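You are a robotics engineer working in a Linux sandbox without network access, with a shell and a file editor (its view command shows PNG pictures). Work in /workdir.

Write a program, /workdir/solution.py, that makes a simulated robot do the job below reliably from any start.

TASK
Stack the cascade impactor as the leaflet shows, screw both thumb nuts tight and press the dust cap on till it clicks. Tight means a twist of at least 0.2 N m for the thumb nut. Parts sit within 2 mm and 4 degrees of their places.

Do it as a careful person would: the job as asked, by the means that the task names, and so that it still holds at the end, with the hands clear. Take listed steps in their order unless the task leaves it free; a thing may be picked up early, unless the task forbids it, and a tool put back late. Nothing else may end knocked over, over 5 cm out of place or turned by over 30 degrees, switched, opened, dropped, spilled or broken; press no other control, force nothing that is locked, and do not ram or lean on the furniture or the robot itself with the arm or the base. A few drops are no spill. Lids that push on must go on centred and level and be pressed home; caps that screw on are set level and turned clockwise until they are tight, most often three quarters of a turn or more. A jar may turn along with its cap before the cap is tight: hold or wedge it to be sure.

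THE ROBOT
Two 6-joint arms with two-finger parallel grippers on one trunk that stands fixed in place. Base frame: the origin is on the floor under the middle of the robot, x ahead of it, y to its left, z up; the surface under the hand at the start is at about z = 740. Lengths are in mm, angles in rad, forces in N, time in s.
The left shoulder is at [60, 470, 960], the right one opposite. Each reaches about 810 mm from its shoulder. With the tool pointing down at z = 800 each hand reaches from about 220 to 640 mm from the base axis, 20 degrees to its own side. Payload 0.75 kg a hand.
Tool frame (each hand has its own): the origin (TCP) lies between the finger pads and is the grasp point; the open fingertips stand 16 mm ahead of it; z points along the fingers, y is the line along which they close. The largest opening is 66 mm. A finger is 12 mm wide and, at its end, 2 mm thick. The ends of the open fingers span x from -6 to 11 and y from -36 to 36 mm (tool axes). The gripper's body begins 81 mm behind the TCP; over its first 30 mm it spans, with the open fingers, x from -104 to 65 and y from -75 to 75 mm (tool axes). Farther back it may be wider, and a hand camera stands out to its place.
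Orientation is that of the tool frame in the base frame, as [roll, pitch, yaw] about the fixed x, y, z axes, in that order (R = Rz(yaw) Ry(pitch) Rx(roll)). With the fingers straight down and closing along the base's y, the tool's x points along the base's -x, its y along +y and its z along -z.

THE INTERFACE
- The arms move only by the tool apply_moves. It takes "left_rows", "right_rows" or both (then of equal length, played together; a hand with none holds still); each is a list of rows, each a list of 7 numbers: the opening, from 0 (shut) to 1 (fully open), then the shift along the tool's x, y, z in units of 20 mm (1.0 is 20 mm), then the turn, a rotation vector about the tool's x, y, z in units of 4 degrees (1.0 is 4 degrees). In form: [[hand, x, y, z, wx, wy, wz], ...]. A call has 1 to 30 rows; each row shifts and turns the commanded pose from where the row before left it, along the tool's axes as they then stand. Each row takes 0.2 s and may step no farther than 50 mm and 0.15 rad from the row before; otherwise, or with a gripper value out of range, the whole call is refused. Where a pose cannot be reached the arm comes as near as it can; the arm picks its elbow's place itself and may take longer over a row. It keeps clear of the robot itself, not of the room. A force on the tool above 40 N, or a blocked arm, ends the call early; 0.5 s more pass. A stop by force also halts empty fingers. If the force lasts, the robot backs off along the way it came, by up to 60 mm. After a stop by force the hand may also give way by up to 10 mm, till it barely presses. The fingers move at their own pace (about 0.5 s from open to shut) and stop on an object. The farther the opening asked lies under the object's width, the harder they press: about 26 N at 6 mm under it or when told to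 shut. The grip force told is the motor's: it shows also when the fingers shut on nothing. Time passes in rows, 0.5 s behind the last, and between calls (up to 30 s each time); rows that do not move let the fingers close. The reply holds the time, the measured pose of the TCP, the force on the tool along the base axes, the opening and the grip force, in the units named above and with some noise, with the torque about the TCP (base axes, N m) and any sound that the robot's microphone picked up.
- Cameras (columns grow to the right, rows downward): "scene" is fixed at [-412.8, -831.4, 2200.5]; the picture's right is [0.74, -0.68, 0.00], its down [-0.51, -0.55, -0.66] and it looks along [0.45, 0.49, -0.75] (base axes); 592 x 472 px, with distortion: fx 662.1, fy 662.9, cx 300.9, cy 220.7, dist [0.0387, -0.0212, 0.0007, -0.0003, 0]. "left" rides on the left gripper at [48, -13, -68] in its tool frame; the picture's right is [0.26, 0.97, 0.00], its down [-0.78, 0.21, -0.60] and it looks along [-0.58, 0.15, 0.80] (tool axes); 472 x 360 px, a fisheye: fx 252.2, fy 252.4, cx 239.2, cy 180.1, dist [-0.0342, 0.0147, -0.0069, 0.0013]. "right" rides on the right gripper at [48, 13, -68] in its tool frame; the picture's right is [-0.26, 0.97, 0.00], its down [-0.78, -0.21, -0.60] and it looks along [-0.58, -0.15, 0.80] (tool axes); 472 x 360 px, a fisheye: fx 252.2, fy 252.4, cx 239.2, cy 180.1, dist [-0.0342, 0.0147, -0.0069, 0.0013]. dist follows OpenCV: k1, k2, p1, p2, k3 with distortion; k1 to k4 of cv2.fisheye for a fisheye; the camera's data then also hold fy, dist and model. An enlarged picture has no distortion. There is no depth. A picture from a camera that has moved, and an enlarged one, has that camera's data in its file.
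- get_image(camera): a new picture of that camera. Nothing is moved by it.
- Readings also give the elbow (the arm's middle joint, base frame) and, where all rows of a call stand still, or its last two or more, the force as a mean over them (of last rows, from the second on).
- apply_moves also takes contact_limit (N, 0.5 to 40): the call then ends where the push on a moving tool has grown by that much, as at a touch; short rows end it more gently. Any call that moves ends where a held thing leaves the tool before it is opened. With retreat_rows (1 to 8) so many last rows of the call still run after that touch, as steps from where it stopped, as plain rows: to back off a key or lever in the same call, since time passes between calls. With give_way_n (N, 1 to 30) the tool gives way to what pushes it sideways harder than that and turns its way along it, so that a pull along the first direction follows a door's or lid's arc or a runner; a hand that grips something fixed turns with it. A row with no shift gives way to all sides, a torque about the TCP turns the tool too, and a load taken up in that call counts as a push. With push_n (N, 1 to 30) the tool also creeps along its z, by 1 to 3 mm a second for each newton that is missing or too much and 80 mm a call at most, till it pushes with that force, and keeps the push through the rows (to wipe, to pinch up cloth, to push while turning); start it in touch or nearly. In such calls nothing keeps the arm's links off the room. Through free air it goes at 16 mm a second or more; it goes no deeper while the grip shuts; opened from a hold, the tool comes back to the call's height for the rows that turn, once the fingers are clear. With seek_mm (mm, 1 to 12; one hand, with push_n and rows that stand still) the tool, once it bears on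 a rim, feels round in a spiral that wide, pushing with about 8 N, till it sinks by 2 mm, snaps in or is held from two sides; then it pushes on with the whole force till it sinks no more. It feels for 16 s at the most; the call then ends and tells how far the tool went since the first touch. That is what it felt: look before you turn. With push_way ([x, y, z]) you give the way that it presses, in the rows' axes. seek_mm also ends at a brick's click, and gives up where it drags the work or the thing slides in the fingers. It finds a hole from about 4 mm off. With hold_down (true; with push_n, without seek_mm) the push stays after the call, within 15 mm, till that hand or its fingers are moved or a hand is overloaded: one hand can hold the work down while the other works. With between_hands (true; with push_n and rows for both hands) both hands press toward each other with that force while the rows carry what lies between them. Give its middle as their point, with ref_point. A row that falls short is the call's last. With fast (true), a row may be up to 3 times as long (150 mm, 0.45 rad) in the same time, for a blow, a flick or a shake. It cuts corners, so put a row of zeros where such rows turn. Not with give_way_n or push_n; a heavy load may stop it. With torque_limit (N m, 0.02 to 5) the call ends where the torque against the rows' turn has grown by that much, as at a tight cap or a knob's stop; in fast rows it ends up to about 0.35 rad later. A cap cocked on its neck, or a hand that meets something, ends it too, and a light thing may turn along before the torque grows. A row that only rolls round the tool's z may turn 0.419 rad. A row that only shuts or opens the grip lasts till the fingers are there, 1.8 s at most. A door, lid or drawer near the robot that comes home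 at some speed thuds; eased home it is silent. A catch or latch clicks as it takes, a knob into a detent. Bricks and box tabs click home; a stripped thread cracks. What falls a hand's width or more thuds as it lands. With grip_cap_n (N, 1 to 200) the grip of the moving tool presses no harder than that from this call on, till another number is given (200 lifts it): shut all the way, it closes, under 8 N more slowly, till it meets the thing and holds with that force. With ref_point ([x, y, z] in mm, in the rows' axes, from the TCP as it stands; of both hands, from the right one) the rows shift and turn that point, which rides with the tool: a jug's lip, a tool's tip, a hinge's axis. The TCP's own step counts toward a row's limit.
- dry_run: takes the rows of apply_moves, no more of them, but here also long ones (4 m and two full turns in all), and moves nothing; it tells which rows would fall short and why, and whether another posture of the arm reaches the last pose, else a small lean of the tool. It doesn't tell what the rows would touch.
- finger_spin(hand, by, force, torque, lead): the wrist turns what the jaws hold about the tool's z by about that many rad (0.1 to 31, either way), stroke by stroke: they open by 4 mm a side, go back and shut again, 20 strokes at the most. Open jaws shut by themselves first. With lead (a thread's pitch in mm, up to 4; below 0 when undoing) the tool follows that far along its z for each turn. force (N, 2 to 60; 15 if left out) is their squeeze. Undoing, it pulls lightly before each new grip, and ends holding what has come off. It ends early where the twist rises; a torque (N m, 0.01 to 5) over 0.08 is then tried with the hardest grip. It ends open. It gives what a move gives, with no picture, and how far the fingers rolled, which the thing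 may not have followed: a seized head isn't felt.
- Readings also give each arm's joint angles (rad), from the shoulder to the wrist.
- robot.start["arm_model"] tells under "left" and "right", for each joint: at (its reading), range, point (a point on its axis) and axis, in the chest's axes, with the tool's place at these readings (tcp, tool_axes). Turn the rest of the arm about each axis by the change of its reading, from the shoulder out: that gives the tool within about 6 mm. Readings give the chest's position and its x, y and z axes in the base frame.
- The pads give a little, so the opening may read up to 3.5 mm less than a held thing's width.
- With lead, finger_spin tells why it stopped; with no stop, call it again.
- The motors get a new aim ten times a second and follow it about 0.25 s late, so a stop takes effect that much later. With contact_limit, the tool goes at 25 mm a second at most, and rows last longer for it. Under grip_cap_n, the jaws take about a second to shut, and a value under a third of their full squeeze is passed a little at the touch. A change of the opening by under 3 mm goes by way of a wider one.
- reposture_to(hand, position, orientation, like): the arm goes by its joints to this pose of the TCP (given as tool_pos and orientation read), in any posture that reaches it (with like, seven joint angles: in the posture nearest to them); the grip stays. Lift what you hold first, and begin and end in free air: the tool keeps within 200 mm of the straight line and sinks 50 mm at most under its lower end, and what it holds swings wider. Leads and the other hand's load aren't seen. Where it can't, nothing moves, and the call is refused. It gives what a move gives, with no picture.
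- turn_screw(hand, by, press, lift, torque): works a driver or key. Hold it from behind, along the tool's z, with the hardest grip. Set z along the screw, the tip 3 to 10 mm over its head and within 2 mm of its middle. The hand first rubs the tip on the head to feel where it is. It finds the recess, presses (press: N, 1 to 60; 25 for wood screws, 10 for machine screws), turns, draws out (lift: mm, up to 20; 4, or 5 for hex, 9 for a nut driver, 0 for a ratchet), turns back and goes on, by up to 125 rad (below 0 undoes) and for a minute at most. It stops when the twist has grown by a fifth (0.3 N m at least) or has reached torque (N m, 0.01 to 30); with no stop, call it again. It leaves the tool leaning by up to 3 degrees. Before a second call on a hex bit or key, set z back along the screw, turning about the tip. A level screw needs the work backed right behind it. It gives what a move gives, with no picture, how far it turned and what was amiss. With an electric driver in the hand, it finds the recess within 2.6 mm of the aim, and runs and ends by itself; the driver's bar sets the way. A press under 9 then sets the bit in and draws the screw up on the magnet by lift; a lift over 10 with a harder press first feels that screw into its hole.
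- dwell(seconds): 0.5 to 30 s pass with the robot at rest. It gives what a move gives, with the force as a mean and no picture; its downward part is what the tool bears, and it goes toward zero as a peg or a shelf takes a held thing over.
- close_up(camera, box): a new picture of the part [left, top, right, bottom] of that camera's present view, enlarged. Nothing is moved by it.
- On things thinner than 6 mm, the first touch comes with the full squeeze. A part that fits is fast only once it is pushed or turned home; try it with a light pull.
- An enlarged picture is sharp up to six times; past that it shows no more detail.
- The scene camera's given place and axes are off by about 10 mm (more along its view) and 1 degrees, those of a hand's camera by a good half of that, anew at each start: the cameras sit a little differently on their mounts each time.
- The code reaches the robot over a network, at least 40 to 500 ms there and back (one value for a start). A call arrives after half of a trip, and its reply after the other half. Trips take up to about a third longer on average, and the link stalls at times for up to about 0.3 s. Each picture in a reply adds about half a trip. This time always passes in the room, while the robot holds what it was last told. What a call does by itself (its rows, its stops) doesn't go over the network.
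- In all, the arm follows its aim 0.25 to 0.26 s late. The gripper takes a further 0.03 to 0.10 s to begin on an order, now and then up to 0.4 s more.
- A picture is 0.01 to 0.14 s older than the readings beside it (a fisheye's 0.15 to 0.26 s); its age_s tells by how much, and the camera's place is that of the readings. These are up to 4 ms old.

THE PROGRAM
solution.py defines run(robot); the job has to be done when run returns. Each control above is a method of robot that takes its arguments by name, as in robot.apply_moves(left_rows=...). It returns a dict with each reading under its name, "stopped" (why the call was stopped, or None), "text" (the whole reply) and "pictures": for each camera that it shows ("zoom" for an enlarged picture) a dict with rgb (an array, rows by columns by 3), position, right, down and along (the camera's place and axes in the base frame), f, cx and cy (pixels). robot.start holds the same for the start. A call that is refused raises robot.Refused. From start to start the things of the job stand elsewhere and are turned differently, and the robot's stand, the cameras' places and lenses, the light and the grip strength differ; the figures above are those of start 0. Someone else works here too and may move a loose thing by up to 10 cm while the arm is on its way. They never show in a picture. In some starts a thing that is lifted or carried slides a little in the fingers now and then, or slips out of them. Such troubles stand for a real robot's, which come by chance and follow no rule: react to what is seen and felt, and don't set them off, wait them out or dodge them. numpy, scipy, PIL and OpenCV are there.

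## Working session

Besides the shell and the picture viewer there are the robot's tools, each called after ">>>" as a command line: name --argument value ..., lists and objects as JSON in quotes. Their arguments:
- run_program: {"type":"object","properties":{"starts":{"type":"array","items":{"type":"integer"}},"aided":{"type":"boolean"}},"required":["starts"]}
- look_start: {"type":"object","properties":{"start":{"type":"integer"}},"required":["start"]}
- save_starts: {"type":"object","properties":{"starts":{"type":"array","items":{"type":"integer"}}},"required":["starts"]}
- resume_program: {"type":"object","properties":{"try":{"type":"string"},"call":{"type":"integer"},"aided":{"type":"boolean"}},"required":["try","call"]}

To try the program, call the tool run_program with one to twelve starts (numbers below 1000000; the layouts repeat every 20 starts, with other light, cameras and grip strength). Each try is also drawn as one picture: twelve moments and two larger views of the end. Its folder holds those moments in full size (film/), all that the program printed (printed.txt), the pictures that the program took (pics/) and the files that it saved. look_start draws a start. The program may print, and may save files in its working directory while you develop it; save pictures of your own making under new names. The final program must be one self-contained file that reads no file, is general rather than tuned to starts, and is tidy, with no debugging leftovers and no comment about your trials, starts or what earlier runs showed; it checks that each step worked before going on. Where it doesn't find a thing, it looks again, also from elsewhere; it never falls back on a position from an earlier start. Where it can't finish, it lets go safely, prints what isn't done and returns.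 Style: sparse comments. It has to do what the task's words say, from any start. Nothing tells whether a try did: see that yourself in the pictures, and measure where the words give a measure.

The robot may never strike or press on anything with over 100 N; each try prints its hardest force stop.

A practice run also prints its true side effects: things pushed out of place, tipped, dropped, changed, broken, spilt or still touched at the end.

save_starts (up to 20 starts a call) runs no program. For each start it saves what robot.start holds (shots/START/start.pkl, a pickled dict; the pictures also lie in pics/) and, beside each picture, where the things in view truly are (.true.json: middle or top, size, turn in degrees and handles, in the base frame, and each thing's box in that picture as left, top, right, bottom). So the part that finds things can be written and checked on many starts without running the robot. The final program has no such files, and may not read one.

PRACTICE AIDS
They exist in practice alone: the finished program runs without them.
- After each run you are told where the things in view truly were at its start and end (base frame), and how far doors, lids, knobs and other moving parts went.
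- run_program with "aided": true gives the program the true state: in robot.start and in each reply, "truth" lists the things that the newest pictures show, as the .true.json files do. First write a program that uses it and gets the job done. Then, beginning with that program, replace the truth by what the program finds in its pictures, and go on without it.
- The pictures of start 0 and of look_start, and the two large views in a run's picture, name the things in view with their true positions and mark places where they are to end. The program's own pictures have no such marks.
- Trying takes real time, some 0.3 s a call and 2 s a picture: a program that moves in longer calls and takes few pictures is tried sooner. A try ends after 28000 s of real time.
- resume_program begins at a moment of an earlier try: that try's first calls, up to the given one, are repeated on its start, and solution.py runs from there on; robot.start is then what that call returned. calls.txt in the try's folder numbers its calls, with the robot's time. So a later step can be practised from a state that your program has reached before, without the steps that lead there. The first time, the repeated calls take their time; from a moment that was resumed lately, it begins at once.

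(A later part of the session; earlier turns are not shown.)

>>> run_program --starts '[63,68,69,71,72,73,74,76,77,78,60,66]'

```text
start 63: the program ran to its end; ended at 2017 s after 954 calls; force stops 0; side effects: none; picture: runs/028_start63/film.png
truly, at the start (base frame, mm): impactor base middle [434.0, -97.0, 834.0], turned -90.0 degrees; filter holder middle [401.0, -299.0, 748.0], turned -162.0 degrees; collection plate middle [428.0, 25.0, 748.0], turned -83.0 degrees; jet stage middle [537.0, 184.0, 749.0], turned -93.0 degrees; collection plate middle [332.0, -31.0, 748.0], turned -97.0 degrees; jet stage middle [366.0, -460.0, 749.0], turned 37.0 degrees; collection plate middle [431.0, 161.0, 748.0], turned -117.0 degrees; jet stage middle [307.0, 269.0, 749.0], turned 5.0 degrees; collection plate middle [258.0, 61.0, 748.0], turned -5.0 degrees; jet stage middle [313.0, -179.0, 749.0], turned -157.0 degrees; inlet cone middle [296.0, 146.0, 767.0], turned 85.0 degrees; yoke bar middle [254.0, -52.0, 744.0], turned -85.0 degrees; thumb nut middle [542.0, -341.0, 747.0], turned -9.0 degrees; thumb nut middle [336.0, -252.0, 747.0], turned 65.0 degrees; dust cap middle [487.0, -236.0, 748.0], turned -111.0 degrees; leaflet middle [586.0, -81.0, 888.0], turned -89.0 degrees
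truly, at the end (base frame, mm): impactor base middle [431.0, -95.0, 834.0], turned -90.0 degrees; filter holder middle [432.0, -95.0, 783.0], turned -105.0 degrees; collection plate middle [432.0, -95.0, 794.0], turned -78.0 degrees; jet stage middle [432.0, -95.0, 806.0], turned -116.0 degrees; collection plate middle [431.0, -95.0, 843.0], turned -58.0 degrees; jet stage middle [431.0, -95.0, 831.0], turned 100.0 degrees; collection plate middle [432.0, -95.0, 819.0], turned -174.0 degrees; jet stage middle [431.0, -95.0, 856.0], turned -44.0 degrees; collection plate middle [431.0, -95.0, 868.0], turned -29.0 degrees; jet stage middle [431.0, -94.0, 881.0], turned -89.0 degrees; inlet cone middle [431.0, -94.0, 913.0], turned -7.0 degrees; yoke bar middle [431.0, -94.0, 913.0], turned -90.0 degrees; thumb nut middle [431.0, -143.0, 925.0], turned 159.0 degrees; thumb nut middle [432.0, -47.0, 925.0], turned 136.0 degrees; dust cap middle [431.0, -94.0, 938.0], turned -87.0 degrees; impinger head middle [322.0, 670.0, 803.0], turned -90.0 degrees
Setback: right arm: stopped in row 10 (right hand): the held thing left the tool; the commanded pose is now the measured one
The impactor is stacked, both nuts are tight and the cap is on.

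start 68: the program ran to its end; ended at 3650 s after 1702 calls; force stops 0; side effects: none; picture: runs/028_start68/film.png
truly, at the start (base frame, mm): impactor base middle [415.0, -28.0, 834.0], turned 101.0 degrees; filter holder middle [582.0, -264.0, 748.0], turned -49.0 degrees; collection plate middle [482.0, -192.0, 748.0], turned -89.0 degrees; jet stage middle [554.0, 347.0, 749.0], turned -34.0 degrees; collection plate middle [457.0, 369.0, 748.0], turned 92.0 degrees; jet stage middle [328.0, -239.0, 749.0], turned 82.0 degrees; collection plate middle [368.0, 131.0, 748.0], turned 20.0 degrees; jet stage middle [334.0, 300.0, 749.0], turned -100.0 degrees; collection plate middle [284.0, 121.0, 748.0], turned 151.0 degrees; jet stage middle [409.0, -191.0, 749.0], turned 157.0 degrees; inlet cone middle [482.0, 193.0, 767.0], turned -89.0 degrees; yoke bar middle [302.0, 2.0, 744.0], turned -106.0 degrees; thumb nut middle [253.0, -321.0, 747.0], turned -164.0 degrees; thumb nut middle [335.0, -144.0, 747.0], turned 68.0 degrees; dust cap middle [457.0, -386.0, 748.0], turned 154.0 degrees; leaflet middle [583.0, 20.0, 888.0], turned -90.0 degrees
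truly, at the end (base frame, mm): impactor base middle [463.0, 4.0, 834.0], turned 87.0 degrees; filter holder middle [463.0, 4.0, 783.0], turned -62.0 degrees; collection plate middle [463.0, 4.0, 794.0], turned -82.0 degrees; jet stage middle [463.0, 5.0, 806.0], turned -64.0 degrees; collection plate middle [462.0, 5.0, 844.0], turned -10.0 degrees; jet stage middle [463.0, 5.0, 831.0], turned 141.0 degrees; collection plate middle [463.0, 4.0, 819.0], turned -27.0 degrees; jet stage middle [463.0, 5.0, 856.0], turned -175.0 degrees; collection plate middle [462.0, 5.0, 869.0], turned 68.0 degrees; jet stage middle [462.0, 5.0, 881.0], turned 171.0 degrees; inlet cone middle [462.0, 4.0, 913.0], turned -120.0 degrees; yoke bar middle [462.0, 5.0, 913.0], turned -93.0 degrees; thumb nut middle [460.0, -44.0, 925.0], turned 102.0 degrees; thumb nut middle [465.0, 52.0, 925.0], turned -36.0 degrees; dust cap middle [462.0, 5.0, 939.0], turned -119.0 degrees; impinger head middle [322.0, 770.0, 803.0], turned -90.0 degrees
Setback: the collection plate has slid too far in the fingers
Setback: the blue stage has slid too far in the fingers
Setback: left arm: stopped in row 14 (left hand): the held thing left the tool; the commanded pose is now the measured one
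Setback: the inlet cone has slid too far in the fingers
Setback: the inlet cone has slid too far in the fingers
Setback: the inlet cone has slid too far in the fingers
Setback: the inlet cone has slid too far in the fingers
Setback: the inlet cone has slid too far in the fingers
Setback: right arm: stopped in row 10 (right hand): the held thing left the tool; the commanded pose is now the measured one
Setback: the thumb nut is not seen on its stud
The impactor is stacked, both nuts are tight and the cap is on.

start 69: the program ran to its end; ended at 1723 s after 837 calls; force stops 0; side effects: none; picture: runs/028_start69/film.png
truly, at the start (base frame, mm): impactor base middle [403.0, -23.0, 834.0], turned 99.0 degrees; filter holder middle [418.0, -409.0, 748.0], turned -99.0 degrees; collection plate middle [301.0, -298.0, 748.0], turned -72.0 degrees; jet stage middle [505.0, 287.0, 749.0], turned -154.0 degrees; collection plate middle [450.0, 178.0, 748.0], turned 16.0 degrees; jet stage middle [307.0, -205.0, 749.0], turned -166.0 degrees; collection plate middle [395.0, 99.0, 748.0], turned -94.0 degrees; jet stage middle [377.0, 266.0, 749.0], turned -59.0 degrees; collection plate middle [281.0, 32.0, 748.0], turned -119.0 degrees; jet stage middle [387.0, -221.0, 749.0], turned 3.0 degrees; inlet cone middle [471.0, -196.0, 767.0], turned 5.0 degrees; yoke bar middle [288.0, -85.0, 744.0], turned -122.0 degrees; thumb nut middle [387.0, -322.0, 747.0], turned 166.0 degrees; thumb nut middle [463.0, -268.0, 747.0], turned 116.0 degrees; dust cap middle [436.0, -140.0, 748.0], turned -169.0 degrees; leaflet middle [583.0, -30.0, 888.0], turned -90.0 degrees
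truly, at the end (base frame, mm): impactor base middle [401.0, -22.0, 834.0], turned 99.0 degrees; filter holder middle [401.0, -22.0, 783.0], turned -7.0 degrees; collection plate middle [401.0, -22.0, 843.0], turned 25.0 degrees; jet stage middle [401.0, -21.0, 806.0], turned 176.0 degrees; collection plate middle [401.0, -21.0, 794.0], turned 6.0 degrees; jet stage middle [401.0, -22.0, 831.0], turned -49.0 degrees; collection plate middle [401.0, -21.0, 819.0], turned -83.0 degrees; jet stage middle [401.0, -22.0, 856.0], turned -109.0 degrees; collection plate middle [401.0, -22.0, 868.0], turned -168.0 degrees; jet stage middle [400.0, -22.0, 881.0], turned 28.0 degrees; inlet cone middle [400.0, -22.0, 913.0], turned 32.0 degrees; yoke bar middle [401.0, -22.0, 913.0], turned -81.0 degrees; thumb nut middle [408.0, -69.0, 925.0], turned 118.0 degrees; thumb nut middle [393.0, 26.0, 925.0], turned 169.0 degrees; dust cap middle [400.0, -22.0, 938.0], turned -169.0 degrees; impinger head middle [322.0, 720.0, 803.0], turned -90.0 degrees
Setback: the green stage is not where it was
The impactor is stacked, both nuts are tight and the cap is on.

start 71: the program ran to its end; ended at 2660 s after 1129 calls; force stops 0; side effects: none; picture: runs/028_start71/film.png
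truly, at the start (base frame, mm): impactor base middle [393.0, -24.0, 834.0], turned -71.0 degrees; filter holder middle [420.0, -346.0, 748.0], turned 27.0 degrees; collection plate middle [461.0, -164.0, 748.0], turned 71.0 degrees; jet stage middle [281.0, 342.0, 749.0], turned 134.0 degrees; collection plate middle [314.0, 229.0, 748.0], turned 177.0 degrees; jet stage middle [302.0, -179.0, 749.0], turned -111.0 degrees; collection plate middle [275.0, 140.0, 748.0], turned 116.0 degrees; jet stage middle [580.0, 258.0, 749.0], turned 139.0 degrees; collection plate middle [371.0, 123.0, 748.0], turned 112.0 degrees; jet stage middle [521.0, -281.0, 749.0], turned -92.0 degrees; inlet cone middle [467.0, 134.0, 767.0], turned -87.0 degrees; yoke bar middle [263.0, 24.0, 744.0], turned 84.0 degrees; thumb nut middle [592.0, -300.0, 747.0], turned 115.0 degrees; thumb nut middle [425.0, -238.0, 747.0], turned 24.0 degrees; dust cap middle [257.0, -332.0, 748.0], turned 165.0 degrees; leaflet middle [583.0, -30.0, 888.0], turned -90.0 degrees
truly, at the end (base frame, mm): impactor base middle [392.0, -23.0, 834.0], turned -72.0 degrees; filter holder middle [392.0, -24.0, 783.0], turned 83.0 degrees; collection plate middle [392.0, -24.0, 794.0], turned 88.0 degrees; jet stage middle [392.0, -24.0, 806.0], turned 58.0 degrees; collection plate middle [392.0, -23.0, 844.0], turned 124.0 degrees; jet stage middle [392.0, -23.0, 831.0], turned 96.0 degrees; collection plate middle [391.0, -23.0, 869.0], turned 56.0 degrees; jet stage middle [391.0, -23.0, 856.0], turned 86.0 degrees; collection plate middle [392.0, -24.0, 819.0], turned 102.0 degrees; jet stage middle [391.0, -23.0, 881.0], turned -7.0 degrees; inlet cone middle [390.0, -23.0, 913.0], turned -65.0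 degrees; yoke bar middle [391.0, -23.0, 913.0], turned 108.0 degrees; thumb nut middle [407.0, -69.0, 925.0], turned 115.0 degrees; thumb nut middle [377.0, 22.0, 925.0], turned 66.0 degrees; dust cap middle [390.0, -23.0, 938.0], turned -40.0 degrees
Setback: right arm: stopped in row 27 (right hand): the held thing left the tool; the commanded pose is now the measured one
Setback: left arm: stopped in row 7 (left hand): the held thing left the tool; the commanded pose is now the measured one
Setback: the thumb nut is not between the fingers
The impactor is stacked, both nuts are tight and the cap is on.

start 72: the program ran to its end; ended at 1764 s after 866 calls; force stops 0; side effects: none; picture: runs/028_start72/film.png
truly, at the start (base frame, mm): impactor base middle [423.0, -27.0, 834.0], turned 175.0 degrees; filter holder middle [288.0, -344.0, 748.0], turned 145.0 degrees; collection plate middle [442.0, -184.0, 748.0], turned -50.0 degrees; jet stage middle [476.0, 326.0, 749.0], turned 177.0 degrees; collection plate middle [415.0, 131.0, 748.0], turned -105.0 degrees; jet stage middle [311.0, 81.0, 749.0], turned -133.0 degrees; collection plate middle [393.0, 320.0, 748.0], turned -38.0 degrees; jet stage middle [367.0, 224.0, 749.0], turned -88.0 degrees; collection plate middle [302.0, 306.0, 748.0], turned -40.0 degrees; jet stage middle [427.0, -311.0, 749.0], turned 65.0 degrees; inlet cone middle [490.0, 130.0, 767.0], turned -90.0 degrees; yoke bar middle [304.0, -204.0, 744.0], turned -64.0 degrees; thumb nut middle [424.0, -423.0, 747.0], turned 11.0 degrees; thumb nut middle [536.0, -328.0, 747.0], turned 101.0 degrees; dust cap middle [285.0, -34.0, 748.0], turned 178.0 degrees; leaflet middle [583.0, -30.0, 888.0],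 turned -90.0 degrees
truly, at the end (base frame, mm): impactor base middle [424.0, -37.0, 834.0], turned 168.0 degrees; filter holder middle [424.0, -37.0, 783.0], turned 93.0 degrees; collection plate middle [424.0, -38.0, 794.0], turned -33.0 degrees; jet stage middle [424.0, -38.0, 806.0], turned 172.0 degrees; collection plate middle [423.0, -38.0, 868.0], turned -115.0 degrees; jet stage middle [424.0, -38.0, 831.0], turned -94.0 degrees; collection plate middle [424.0, -38.0, 819.0], turned -21.0 degrees; jet stage middle [424.0, -38.0, 856.0], turned -67.0 degrees; collection plate middle [424.0, -38.0, 843.0], turned 3.0 degrees; jet stage middle [423.0, -37.0, 881.0], turned 75.0 degrees; inlet cone middle [423.0, -37.0, 913.0], turned -96.0 degrees; yoke bar middle [423.0, -37.0, 913.0], turned -12.0 degrees; thumb nut middle [471.0, -47.0, 925.0], turned 93.0 degrees; thumb nut middle [377.0, -27.0, 925.0], turned 130.0 degrees; dust cap middle [423.0, -37.0, 939.0], turned 156.0 degrees; impinger head middle [322.0, 720.0, 803.0], turned -90.0 degrees
The impactor is stacked, both nuts are tight and the cap is on.

start 73: the program ran to its end; ended at 2361 s after 987 calls; force stops 0; side effects: none; picture: runs/028_start73/film.png
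truly, at the start (base frame, mm): impactor base middle [410.0, 20.0, 834.0], turned -90.0 degrees; filter holder middle [447.0, -222.0, 748.0], turned 15.0 degrees; collection plate middle [335.0, -272.0, 748.0], turned 35.0 degrees; jet stage middle [529.0, 314.0, 749.0], turned -139.0 degrees; collection plate middle [418.0, 238.0, 748.0], turned -135.0 degrees; jet stage middle [285.0, -121.0, 749.0], turned 81.0 degrees; collection plate middle [391.0, 157.0, 748.0], turned 6.0 degrees; jet stage middle [282.0, 240.0, 749.0], turned 23.0 degrees; collection plate middle [369.0, 333.0, 748.0], turned -74.0 degrees; jet stage middle [440.0, -105.0, 749.0], turned 164.0 degrees; inlet cone middle [462.0, 154.0, 767.0], turned -99.0 degrees; yoke bar middle [292.0, 11.0, 744.0], turned -59.0 degrees; thumb nut middle [488.0, -11.0, 747.0], turned -38.0 degrees; thumb nut middle [380.0, -134.0, 747.0], turned 88.0 degrees; dust cap middle [313.0, -346.0, 748.0], turned -77.0 degrees; leaflet middle [583.0, 20.0, 888.0], turned -90.0 degrees
truly, at the end (base frame, mm): impactor base middle [409.0, 35.0, 834.0], turned -93.0 degrees; filter holder middle [409.0, 35.0, 783.0], turned 35.0 degrees; collection plate middle [408.0, 36.0, 844.0], turned 104.0 degrees; jet stage middle [409.0, 36.0, 806.0], turned -170.0 degrees; collection plate middle [408.0, 36.0, 819.0], turned -177.0 degrees; jet stage middle [408.0, 35.0, 831.0], turned 173.0 degrees; collection plate middle [409.0, 36.0, 794.0], turned -20.0 degrees; jet stage middle [408.0, 36.0, 856.0], turned -70.0 degrees; collection plate middle [408.0, 35.0, 869.0], turned -130.0 degrees; jet stage middle [408.0, 35.0, 881.0], turned 160.0 degrees; inlet cone middle [408.0, 35.0, 913.0], turned -92.0 degrees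; yoke bar middle [409.0, 35.0, 913.0], turned -93.0 degrees; thumb nut middle [407.0, -13.0, 925.0], turned 3.0 degrees; thumb nut middle [412.0, 83.0, 925.0], turned 88.0 degrees; dust cap middle [408.0, 35.0, 938.0], turned 19.0 degrees; impinger head middle [322.0, 770.0, 803.0], turned -90.0 degrees
Setback: the base is not where it was pushed
The impactor is stacked, both nuts are tight and the cap is on.

start 74: the program ran to its end; ended at 2389 s after 1082 calls; force stops 1, the hardest at 40 N; side effects: none; picture: runs/028_start74/film.png
truly, at the start (base frame, mm): impactor base middle [404.0, 26.0, 834.0], turned -56.0 degrees; filter holder middle [537.0, -419.0, 748.0], turned 146.0 degrees; collection plate middle [445.0, -219.0, 748.0], turned 2.0 degrees; jet stage middle [538.0, 175.0, 749.0], turned 171.0 degrees; collection plate middle [414.0, 166.0, 748.0], turned 102.0 degrees; jet stage middle [417.0, -317.0, 749.0], turned 36.0 degrees; collection plate middle [247.0, 61.0, 748.0], turned -8.0 degrees; jet stage middle [291.0, 248.0, 749.0], turned -130.0 degrees; collection plate middle [305.0, 156.0, 748.0], turned -102.0 degrees; jet stage middle [286.0, -259.0, 749.0], turned 28.0 degrees; inlet cone middle [492.0, 256.0, 767.0], turned -41.0 degrees; yoke bar middle [295.0, -80.0, 744.0], turned -90.0 degrees; thumb nut middle [241.0, -45.0, 747.0], turned 17.0 degrees; thumb nut middle [347.0, -126.0, 747.0], turned 58.0 degrees; dust cap middle [424.0, -92.0, 748.0], turned -164.0 degrees; leaflet middle [583.0, -80.0, 888.0], turned -90.0 degrees
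truly, at the end (base frame, mm): impactor base middle [408.0, 9.0, 834.0], turned -53.0 degrees; filter holder middle [408.0, 9.0, 783.0], turned -144.0 degrees; collection plate middle [408.0, 8.0, 794.0], turned 52.0 degrees; jet stage middle [408.0, 8.0, 806.0], turned 123.0 degrees; collection plate middle [409.0, 8.0, 844.0], turned 148.0 degrees; jet stage middle [408.0, 8.0, 831.0], turned 120.0 degrees; collection plate middle [408.0, 9.0, 869.0], turned -82.0 degrees; jet stage middle [408.0, 8.0, 856.0], turned 178.0 degrees; collection plate middle [408.0, 8.0, 819.0], turned -136.0 degrees; jet stage middle [408.0, 9.0, 881.0], turned 143.0 degrees; inlet cone middle [408.0, 9.0, 913.0], turned -65.0 degrees; yoke bar middle [408.0, 9.0, 913.0], turned -54.0 degrees; thumb nut middle [379.0, 47.0, 925.0], turned 105.0 degrees; thumb nut middle [436.0, -30.0, 925.0], turned 48.0 degrees; dust cap middle [408.0, 9.0, 938.0], turned -130.0 degrees; head stand middle [235.0, 670.0, 788.0], turned 0.0 degrees
Setback: left arm: stopped in row 10 (left hand): the held thing left the tool; the commanded pose is now the measured one
Setback: left arm: stopped in row 30 (left hand): the force on the tool passed its limit at 40 N (the readings are from after the stop); the commanded pose is now the measured one
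The impactor is stacked, both nuts are tight and the cap is on.

start 76: the program ran to its end; ended at 2274 s after 1148 calls; force stops 0; side effects: none; picture: runs/028_start76/film.png
truly, at the start (base frame, mm): impactor base middle [423.0, -100.0, 834.0], turned 22.0 degrees; filter holder middle [476.0, -244.0, 748.0], turned -119.0 degrees; collection plate middle [442.0, 34.0, 748.0], turned -27.0 degrees; jet stage middle [610.0, 294.0, 749.0], turned 56.0 degrees; collection plate middle [464.0, 393.0, 748.0], turned -57.0 degrees; jet stage middle [298.0, -208.0, 749.0], turned 178.0 degrees; collection plate middle [482.0, 172.0, 748.0], turned -27.0 degrees; jet stage middle [375.0, 355.0, 749.0], turned 55.0 degrees; collection plate middle [318.0, 249.0, 748.0], turned 165.0 degrees; jet stage middle [419.0, -326.0, 749.0], turned -74.0 degrees; inlet cone middle [467.0, 266.0, 767.0], turned -31.0 degrees; yoke bar middle [354.0, 123.0, 744.0], turned 66.0 degrees; thumb nut middle [560.0, -295.0, 747.0], turned 62.0 degrees; thumb nut middle [318.0, -295.0, 747.0], turned 120.0 degrees; dust cap middle [292.0, -10.0, 748.0], turned -59.0 degrees; leaflet middle [619.0, -42.0, 888.0], turned -86.0 degrees
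truly, at the end (base frame, mm): impactor base middle [424.0, -99.0, 834.0], turned 20.0 degrees; filter holder middle [424.0, -99.0, 783.0], turned -114.0 degrees; collection plate middle [424.0, -98.0, 794.0], turned 13.0 degrees; jet stage middle [424.0, -98.0, 806.0], turned -14.0 degrees; collection plate middle [424.0, -98.0, 868.0], turned -77.0 degrees; jet stage middle [424.0, -98.0, 831.0], turned 147.0 degrees; collection plate middle [424.0, -98.0, 819.0], turned -9.0 degrees; jet stage middle [424.0, -98.0, 856.0], turned 45.0 degrees; collection plate middle [424.0, -98.0, 843.0], turned 170.0 degrees; jet stage middle [424.0, -99.0, 881.0], turned -80.0 degrees; inlet cone middle [424.0, -99.0, 913.0], turned -43.0 degrees; yoke bar middle [424.0, -99.0, 913.0], turned 20.0 degrees; thumb nut middle [469.0, -82.0, 925.0], turned -63.0 degrees; thumb nut middle [379.0, -115.0, 925.0], turned 85.0 degrees; dust cap middle [424.0, -99.0, 938.0], turned -80.0 degrees; impinger head middle [314.0, 770.0, 803.0], turned 90.0 degrees
The impactor is stacked, both nuts are tight and the cap is on.

start 77: the program ran to its end; ended at 2462 s after 1111 calls; force stops 0; side effects: none; picture: runs/028_start77/film.png
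truly, at the start (base frame, mm): impactor base middle [479.0, -62.0, 834.0], turned -92.0 degrees; filter holder middle [372.0, -202.0, 748.0], turned 49.0 degrees; collection plate middle [507.0, -219.0, 748.0], turned 78.0 degrees; jet stage middle [620.0, 255.0, 749.0], turned -151.0 degrees; collection plate middle [339.0, 225.0, 748.0], turned 77.0 degrees; jet stage middle [340.0, -312.0, 749.0], turned 16.0 degrees; collection plate middle [433.0, 116.0, 748.0], turned -168.0 degrees; jet stage middle [471.0, 249.0, 749.0], turned -72.0 degrees; collection plate middle [313.0, 139.0, 748.0], turned -37.0 degrees; jet stage middle [419.0, -330.0, 749.0], turned -76.0 degrees; inlet cone middle [540.0, 80.0, 767.0], turned -90.0 degrees; yoke bar middle [317.0, -84.0, 744.0], turned -90.0 degrees; thumb nut middle [395.0, 24.0, 747.0], turned -69.0 degrees; thumb nut middle [494.0, -445.0, 747.0], turned -89.0 degrees; dust cap middle [424.0, -488.0, 748.0], turned -14.0 degrees; leaflet middle [640.0, -70.0, 888.0], turned -90.0 degrees
truly, at the end (base frame, mm): impactor base middle [471.0, -59.0, 834.0], turned -95.0 degrees; filter holder middle [471.0, -58.0, 783.0], turned 80.0 degrees; collection plate middle [471.0, -59.0, 794.0], turned 83.0 degrees; jet stage middle [472.0, -59.0, 806.0], turned 135.0 degrees; collection plate middle [472.0, -59.0, 844.0], turned -20.0 degrees; jet stage middle [472.0, -59.0, 831.0], turned 72.0 degrees; collection plate middle [472.0, -59.0, 819.0], turned 155.0 degrees; jet stage middle [472.0, -59.0, 856.0], turned -138.0 degrees; collection plate middle [472.0, -59.0, 869.0], turned -113.0 degrees; jet stage middle [471.0, -59.0, 881.0], turned -56.0 degrees; inlet cone middle [471.0, -59.0, 913.0], turned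 -100.0 degrees; yoke bar middle [471.0, -59.0, 913.0], turned -95.0 degrees; thumb nut middle [466.0, -107.0, 925.0], turned 106.0 degrees; thumb nut middle [475.0, -11.0, 925.0], turned -17.0 degrees; dust cap middle [471.0, -59.0, 939.0], turned 103.0 degrees; head stand middle [285.0, 670.0, 788.0], turned 0.0 degrees
Setback: the blue stage is not where it was
The impactor is stacked, both nuts are tight and the cap is on.

start 78: the program ran to its end; ended at 2098 s after 1069 calls; force stops 0; side effects: none; picture: runs/028_start78/film.png
truly, at the start (base frame, mm): impactor base middle [517.0, 1.0, 834.0], turned -88.0 degrees; filter holder middle [451.0, -358.0, 748.0], turned 164.0 degrees; collection plate middle [529.0, -340.0, 748.0], turned -18.0 degrees; jet stage middle [538.0, 128.0, 749.0], turned -36.0 degrees; collection plate middle [540.0, 393.0, 748.0], turned -98.0 degrees; jet stage middle [473.0, -122.0, 749.0], turned -44.0 degrees; collection plate middle [371.0, 168.0, 748.0], turned 81.0 degrees; jet stage middle [358.0, 309.0, 749.0], turned 90.0 degrees; collection plate middle [452.0, 215.0, 748.0], turned 15.0 degrees; jet stage middle [563.0, -191.0, 749.0], turned 58.0 degrees; inlet cone middle [579.0, 309.0, 767.0], turned -175.0 degrees; yoke bar middle [394.0, 48.0, 744.0], turned -111.0 degrees; thumb nut middle [361.0, -152.0, 747.0], turned 155.0 degrees; thumb nut middle [340.0, -285.0, 747.0], turned 158.0 degrees; dust cap middle [454.0, -198.0, 748.0], turned -89.0 degrees; leaflet middle [683.0, 20.0, 888.0], turned -90.0 degrees
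truly, at the end (base frame, mm): impactor base middle [521.0, 1.0, 834.0], turned -95.0 degrees; filter holder middle [522.0, 1.0, 783.0], turned -138.0 degrees; collection plate middle [522.0, 2.0, 794.0], turned 20.0 degrees; jet stage middle [522.0, 2.0, 806.0], turned -49.0 degrees; collection plate middle [522.0, 1.0, 844.0], turned -143.0 degrees; jet stage middle [523.0, 1.0, 831.0], turned -41.0 degrees; collection plate middle [522.0, 1.0, 869.0], turned 12.0 degrees; jet stage middle [522.0, 1.0, 856.0], turned 25.0 degrees; collection plate middle [523.0, 2.0, 819.0], turned -3.0 degrees; jet stage middle [521.0, 1.0, 881.0], turned 75.0 degrees; inlet cone middle [521.0, 1.0, 913.0], turned 132.0 degrees; yoke bar middle [521.0, 1.0, 913.0], turned -95.0 degrees; thumb nut middle [525.0, 49.0, 925.0], turned 164.0 degrees; thumb nut middle [517.0, -47.0, 925.0], turned -165.0 degrees; dust cap middle [521.0, 1.0, 938.0], turned -41.0 degrees; impinger head middle [306.0, 770.0, 803.0], turned -90.0 degrees
Setback: the collection plate is not where it was
Setback: left arm: stopped in row 10 (left hand): the held thing left the tool; the commanded pose is now the measured one
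The impactor is stacked, both nuts are tight and the cap is on.

start 60: the program ran to its end; ended at 1655 s after 830 calls; force stops 0; side effects: none; picture: runs/028_start60/film.png
truly, at the start (base frame, mm): impactor base middle [441.0, 63.0, 834.0], turned -88.0 degrees; filter holder middle [566.0, -339.0, 748.0], turned -139.0 degrees; collection plate middle [363.0, -236.0, 748.0], turned 32.0 degrees; jet stage middle [497.0, 300.0, 749.0], turned -19.0 degrees; collection plate middle [438.0, 184.0, 748.0], turned -95.0 degrees; jet stage middle [296.0, -61.0, 749.0], turned -5.0 degrees; collection plate middle [270.0, 242.0, 748.0], turned -176.0 degrees; jet stage middle [340.0, 203.0, 749.0], turned -87.0 degrees; collection plate middle [302.0, 73.0, 748.0], turned 170.0 degrees; jet stage middle [376.0, -347.0, 749.0], turned 7.0 degrees; inlet cone middle [402.0, 333.0, 767.0], turned -3.0 degrees; yoke bar middle [410.0, -120.0, 744.0], turned -37.0 degrees; thumb nut middle [489.0, -417.0, 747.0], turned 107.0 degrees; thumb nut middle [264.0, -233.0, 747.0], turned 154.0 degrees; dust cap middle [454.0, -216.0, 748.0], turned 80.0 degrees; leaflet middle [575.0, -32.0, 888.0], turned -89.0 degrees
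truly, at the end (base frame, mm): impactor base middle [439.0, 63.0, 834.0], turned -89.0 degrees; filter holder middle [439.0, 63.0, 783.0], turned -129.0 degrees; collection plate middle [439.0, 63.0, 794.0], turned 104.0 degrees; jet stage middle [439.0, 63.0, 806.0], turned -65.0 degrees; collection plate middle [439.0, 64.0, 819.0], turned -103.0 degrees; jet stage middle [438.0, 64.0, 831.0], turned 76.0 degrees; collection plate middle [438.0, 64.0, 844.0], turned 83.0 degrees; jet stage middle [438.0, 64.0, 856.0], turned -137.0 degrees; collection plate middle [438.0, 64.0, 869.0], turned 102.0 degrees; jet stage middle [439.0, 64.0, 881.0], turned 63.0 degrees; inlet cone middle [438.0, 64.0, 913.0], turned -30.0 degrees; yoke bar middle [439.0, 64.0, 913.0], turned -90.0 degrees; thumb nut middle [438.0, 111.0, 925.0], turned 156.0 degrees; thumb nut middle [440.0, 15.0, 925.0], turned 6.0 degrees; dust cap middle [438.0, 64.0, 938.0], turned 136.0 degrees
The impactor is stacked, both nuts are tight and the cap is on.

start 66: the program ran to its end; ended at 2372 s after 1178 calls; force stops 0; side effects: none; picture: runs/028_start66/film.png
truly, at the start (base frame, mm): impactor base middle [506.0, 61.0, 834.0], turned 169.0 degrees; filter holder middle [459.0, -369.0, 748.0], turned 17.0 degrees; collection plate middle [495.0, -170.0, 748.0], turned 101.0 degrees; jet stage middle [680.0, 280.0, 749.0], turned 151.0 degrees; collection plate middle [568.0, 311.0, 748.0], turned 113.0 degrees; jet stage middle [363.0, -210.0, 749.0], turned 31.0 degrees; collection plate middle [381.0, 124.0, 748.0], turned -76.0 degrees; jet stage middle [502.0, 224.0, 749.0], turned -63.0 degrees; collection plate middle [378.0, 230.0, 748.0],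 turned 175.0 degrees; jet stage middle [360.0, -380.0, 749.0], turned 11.0 degrees; inlet cone middle [424.0, 310.0, 767.0], turned -102.0 degrees; yoke bar middle [391.0, 15.0, 744.0], turned -88.0 degrees; thumb nut middle [489.0, -280.0, 747.0], turned -106.0 degrees; thumb nut middle [587.0, -351.0, 747.0], turned -54.0 degrees; dust cap middle [578.0, -119.0, 748.0], turned 103.0 degrees; leaflet middle [683.0, -13.0, 888.0], turned -91.0 degrees
truly, at the end (base frame, mm): impactor base middle [503.0, 62.0, 834.0], turned 171.0 degrees; filter holder middle [503.0, 62.0, 783.0], turned 4.0 degrees; collection plate middle [502.0, 61.0, 844.0], turned 110.0 degrees; jet stage middle [503.0, 61.0, 806.0], turned 113.0 degrees; collection plate middle [503.0, 62.0, 794.0], turned 102.0 degrees; jet stage middle [502.0, 61.0, 831.0], turned -23.0 degrees; collection plate middle [502.0, 62.0, 819.0], turned -51.0 degrees; jet stage middle [503.0, 62.0, 856.0], turned -58.0 degrees; collection plate middle [502.0, 62.0, 869.0], turned -179.0 degrees; jet stage middle [502.0, 62.0, 881.0], turned -33.0 degrees; inlet cone middle [502.0, 62.0, 913.0], turned -126.0 degrees; yoke bar middle [503.0, 62.0, 913.0], turned -9.0 degrees; thumb nut middle [551.0, 55.0, 925.0], turned -61.0 degrees; thumb nut middle [456.0, 70.0, 925.0], turned 7.0 degrees; dust cap middle [502.0, 62.0, 938.0], turned 144.0 degrees
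Setback: right arm: stopped in row 10 (right hand): the held thing left the tool; the commanded pose is now the measured one
The impactor is stacked, both nuts are tight and the cap is on.
```

```bash
cd /workdir; ls runs/028_start68 runs/028_start68/pics | head -20; ls runs/028_start68/pics | wc -l; head -c 900 runs/028_start68/calls.txt; grep -n -i "stop" runs/028_start74/calls.txt | cut -c1-300 | head
```

```text
runs/028_start68:
calls.txt
film
film.png
pics
printed.txt
solution.py

runs/028_start68/pics:
000_left.json
000_left.png
000_right.json
000_right.png
000_scene.json
000_scene.png
005_left.json
005_left.png
007_left.json
007_left.png
010_left.json
800
1 1.7 s reposture_to
2 3.3 s reposture_to
3 6.9 s apply_moves
4 7.0 s get_image
5 9.8 s apply_moves
6 9.8 s get_image
7 13.0 s apply_moves
8 13.1 s get_image
9 16.9 s apply_moves
10 17.0 s get_image
11 19.6 s apply_moves
12 19.6 s get_image
13 23.1 s apply_moves
14 23.1 s get_image
15 29.1 s apply_moves
16 33.1 s apply_moves
17 33.2 s get_image
18 36.0 s apply_moves
19 36.1 s get_image
20 39.3 s apply_moves
21 39.4 s get_image
22 43.2 s apply_moves
23 43.2 s get_image
24 45.9 s apply_moves
25 45.9 s get_image
26 49.3 s apply_moves
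27 49.4 s get_image
28 55.4 s apply_moves
29 66.7 s reposture_to
30 73.4 s apply_moves
31 75.1 s apply_moves
32 75.2 s get_image
33 78.8 s apply_moves
34 78.9 s get_image
35 80.6 s apply_moves
36 82.1 s apply_moves
37 83.7 s apply_moves
38 84.9 s apply_moves
39 87.6 s apply_moves
40 87.7 s get_image
41 96.5 s apply_moves
42 101.3 s apply_moves
43 101.3 s get_im
```

View /workdir/runs/028_start68/film.png

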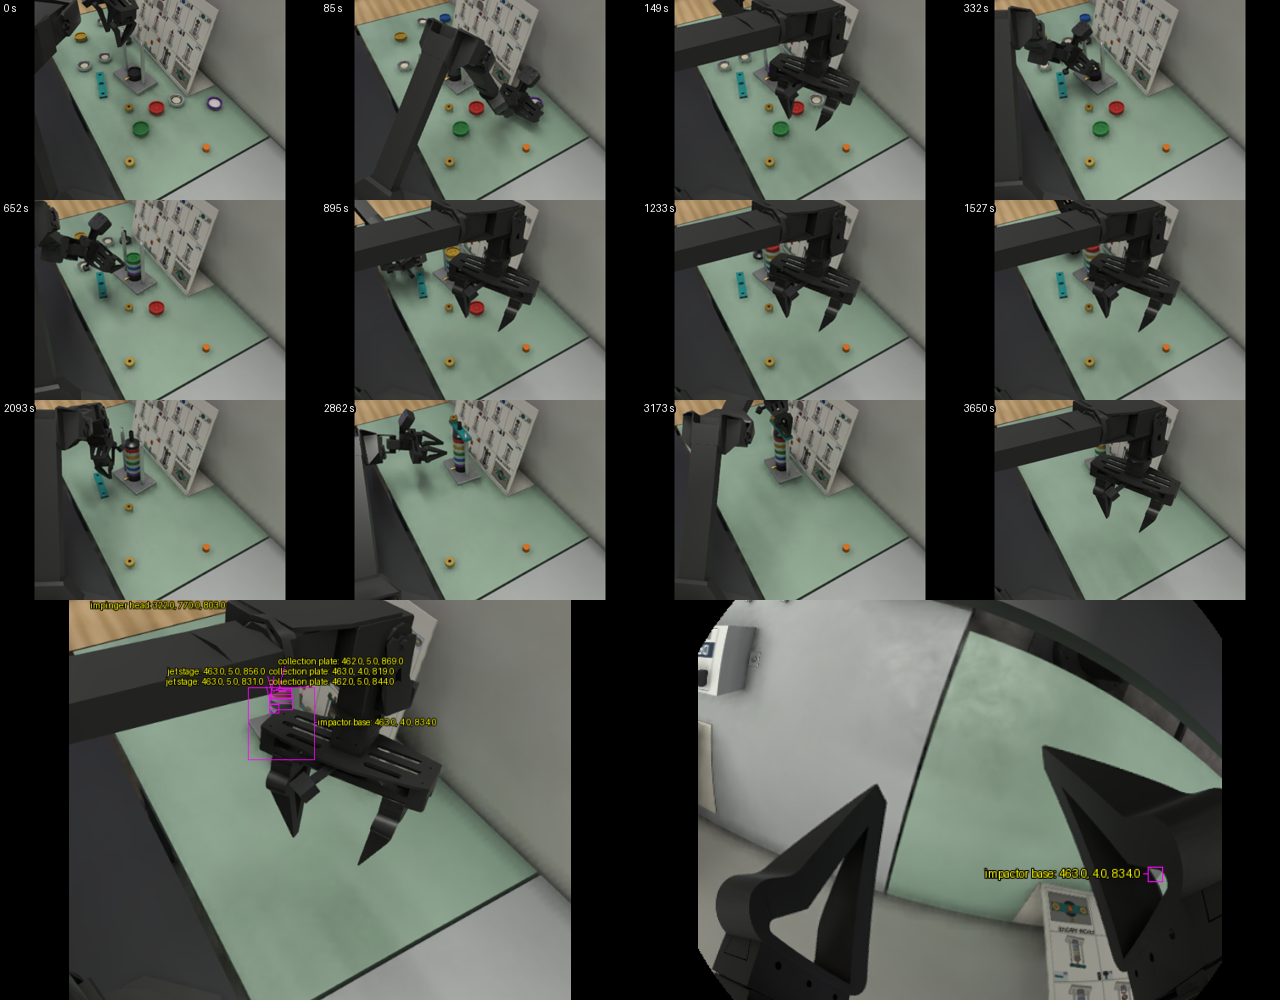

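```bash
cd /workdir && ls && ls tmp | head -100 && wc -l src/* && cat build.py
```

```text
__pycache__
build.py
dev.py
ed.py
harness.py
mont.py
pics
plt.py
res.py
runs
shots
show.py
sm.py
solution.py
src
src_024
src_025
src_026
src_027
src_028
start0
tmp
tr.py
__pycache__
a.png
a13.png
a18.png
b.png
b1.png
b2.png
b3.png
b4.png
bow.py
bow2.py
built.py
bw.py
bw2.py
c.png
c.py
c2.py
cal13.pkl
cal18.pkl
cen.py
cov.py
d_base.png
d_cap.png
d_cone.png
d_filter.png
d_nut.png
d_plate.png
d_stage.png
d_yoke.png
dd.py
dims.py
dr.sh
drop.py
e80.py
ex.py
ex2.py
ex3.py
ex4.py
ex5.py
exp1.py
f.py
f2.py
fin.py
full.py
full_025.py
g.py
gl.py
gl2.py
gl3.py
gl4.py
gr.py
h.py
held8.py
held9.pkl
held_src.pkl
held_src_025.pkl
ins.py
j.py
jd.pkl
jd.py
jd2.py
jd3.py
jd4.py
jd5.py
jd6.py
jd_024_start10.pkl
jd_024_start11.pkl
jd_024_start13.pkl
jd_024_start14.pkl
jd_024_start15.pkl
jd_024_start18.pkl
jd_024_start19.pkl
jd_024_start2.pkl
jd_024_start3.pkl
jd_024_start5.pkl
jd_024_start7.pkl
k.py
l13.py
lag.py
lay.py
lf.py
lf2.py
lf3.py
lf4.py
lg.py
lies.pkl
m.py
m2.py
m_left0.png
m_left1.png
m_right0.png
m_right1.png
m_scene0.png
m_scene1.png
mock.py
mock2.py
mv.py
nm.pkl
nm.py
nm2.py
      0 src/__pycache__
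     33 src/a_geom.py
     33 src/b_cam.py
     65 src/c_kin.py
    196 src/d_shapes.py
    151 src/e_fit.py
    114 src/f_colour.py
    374 src/g_world.py
    156 src/h_arm.py
    102 src/i_plan.py
    258 src/j_hand.py
    306 src/k_job.py
    370 src/l_fit.py
   2158 totalwc: src/__pycache__: Is a directory
```

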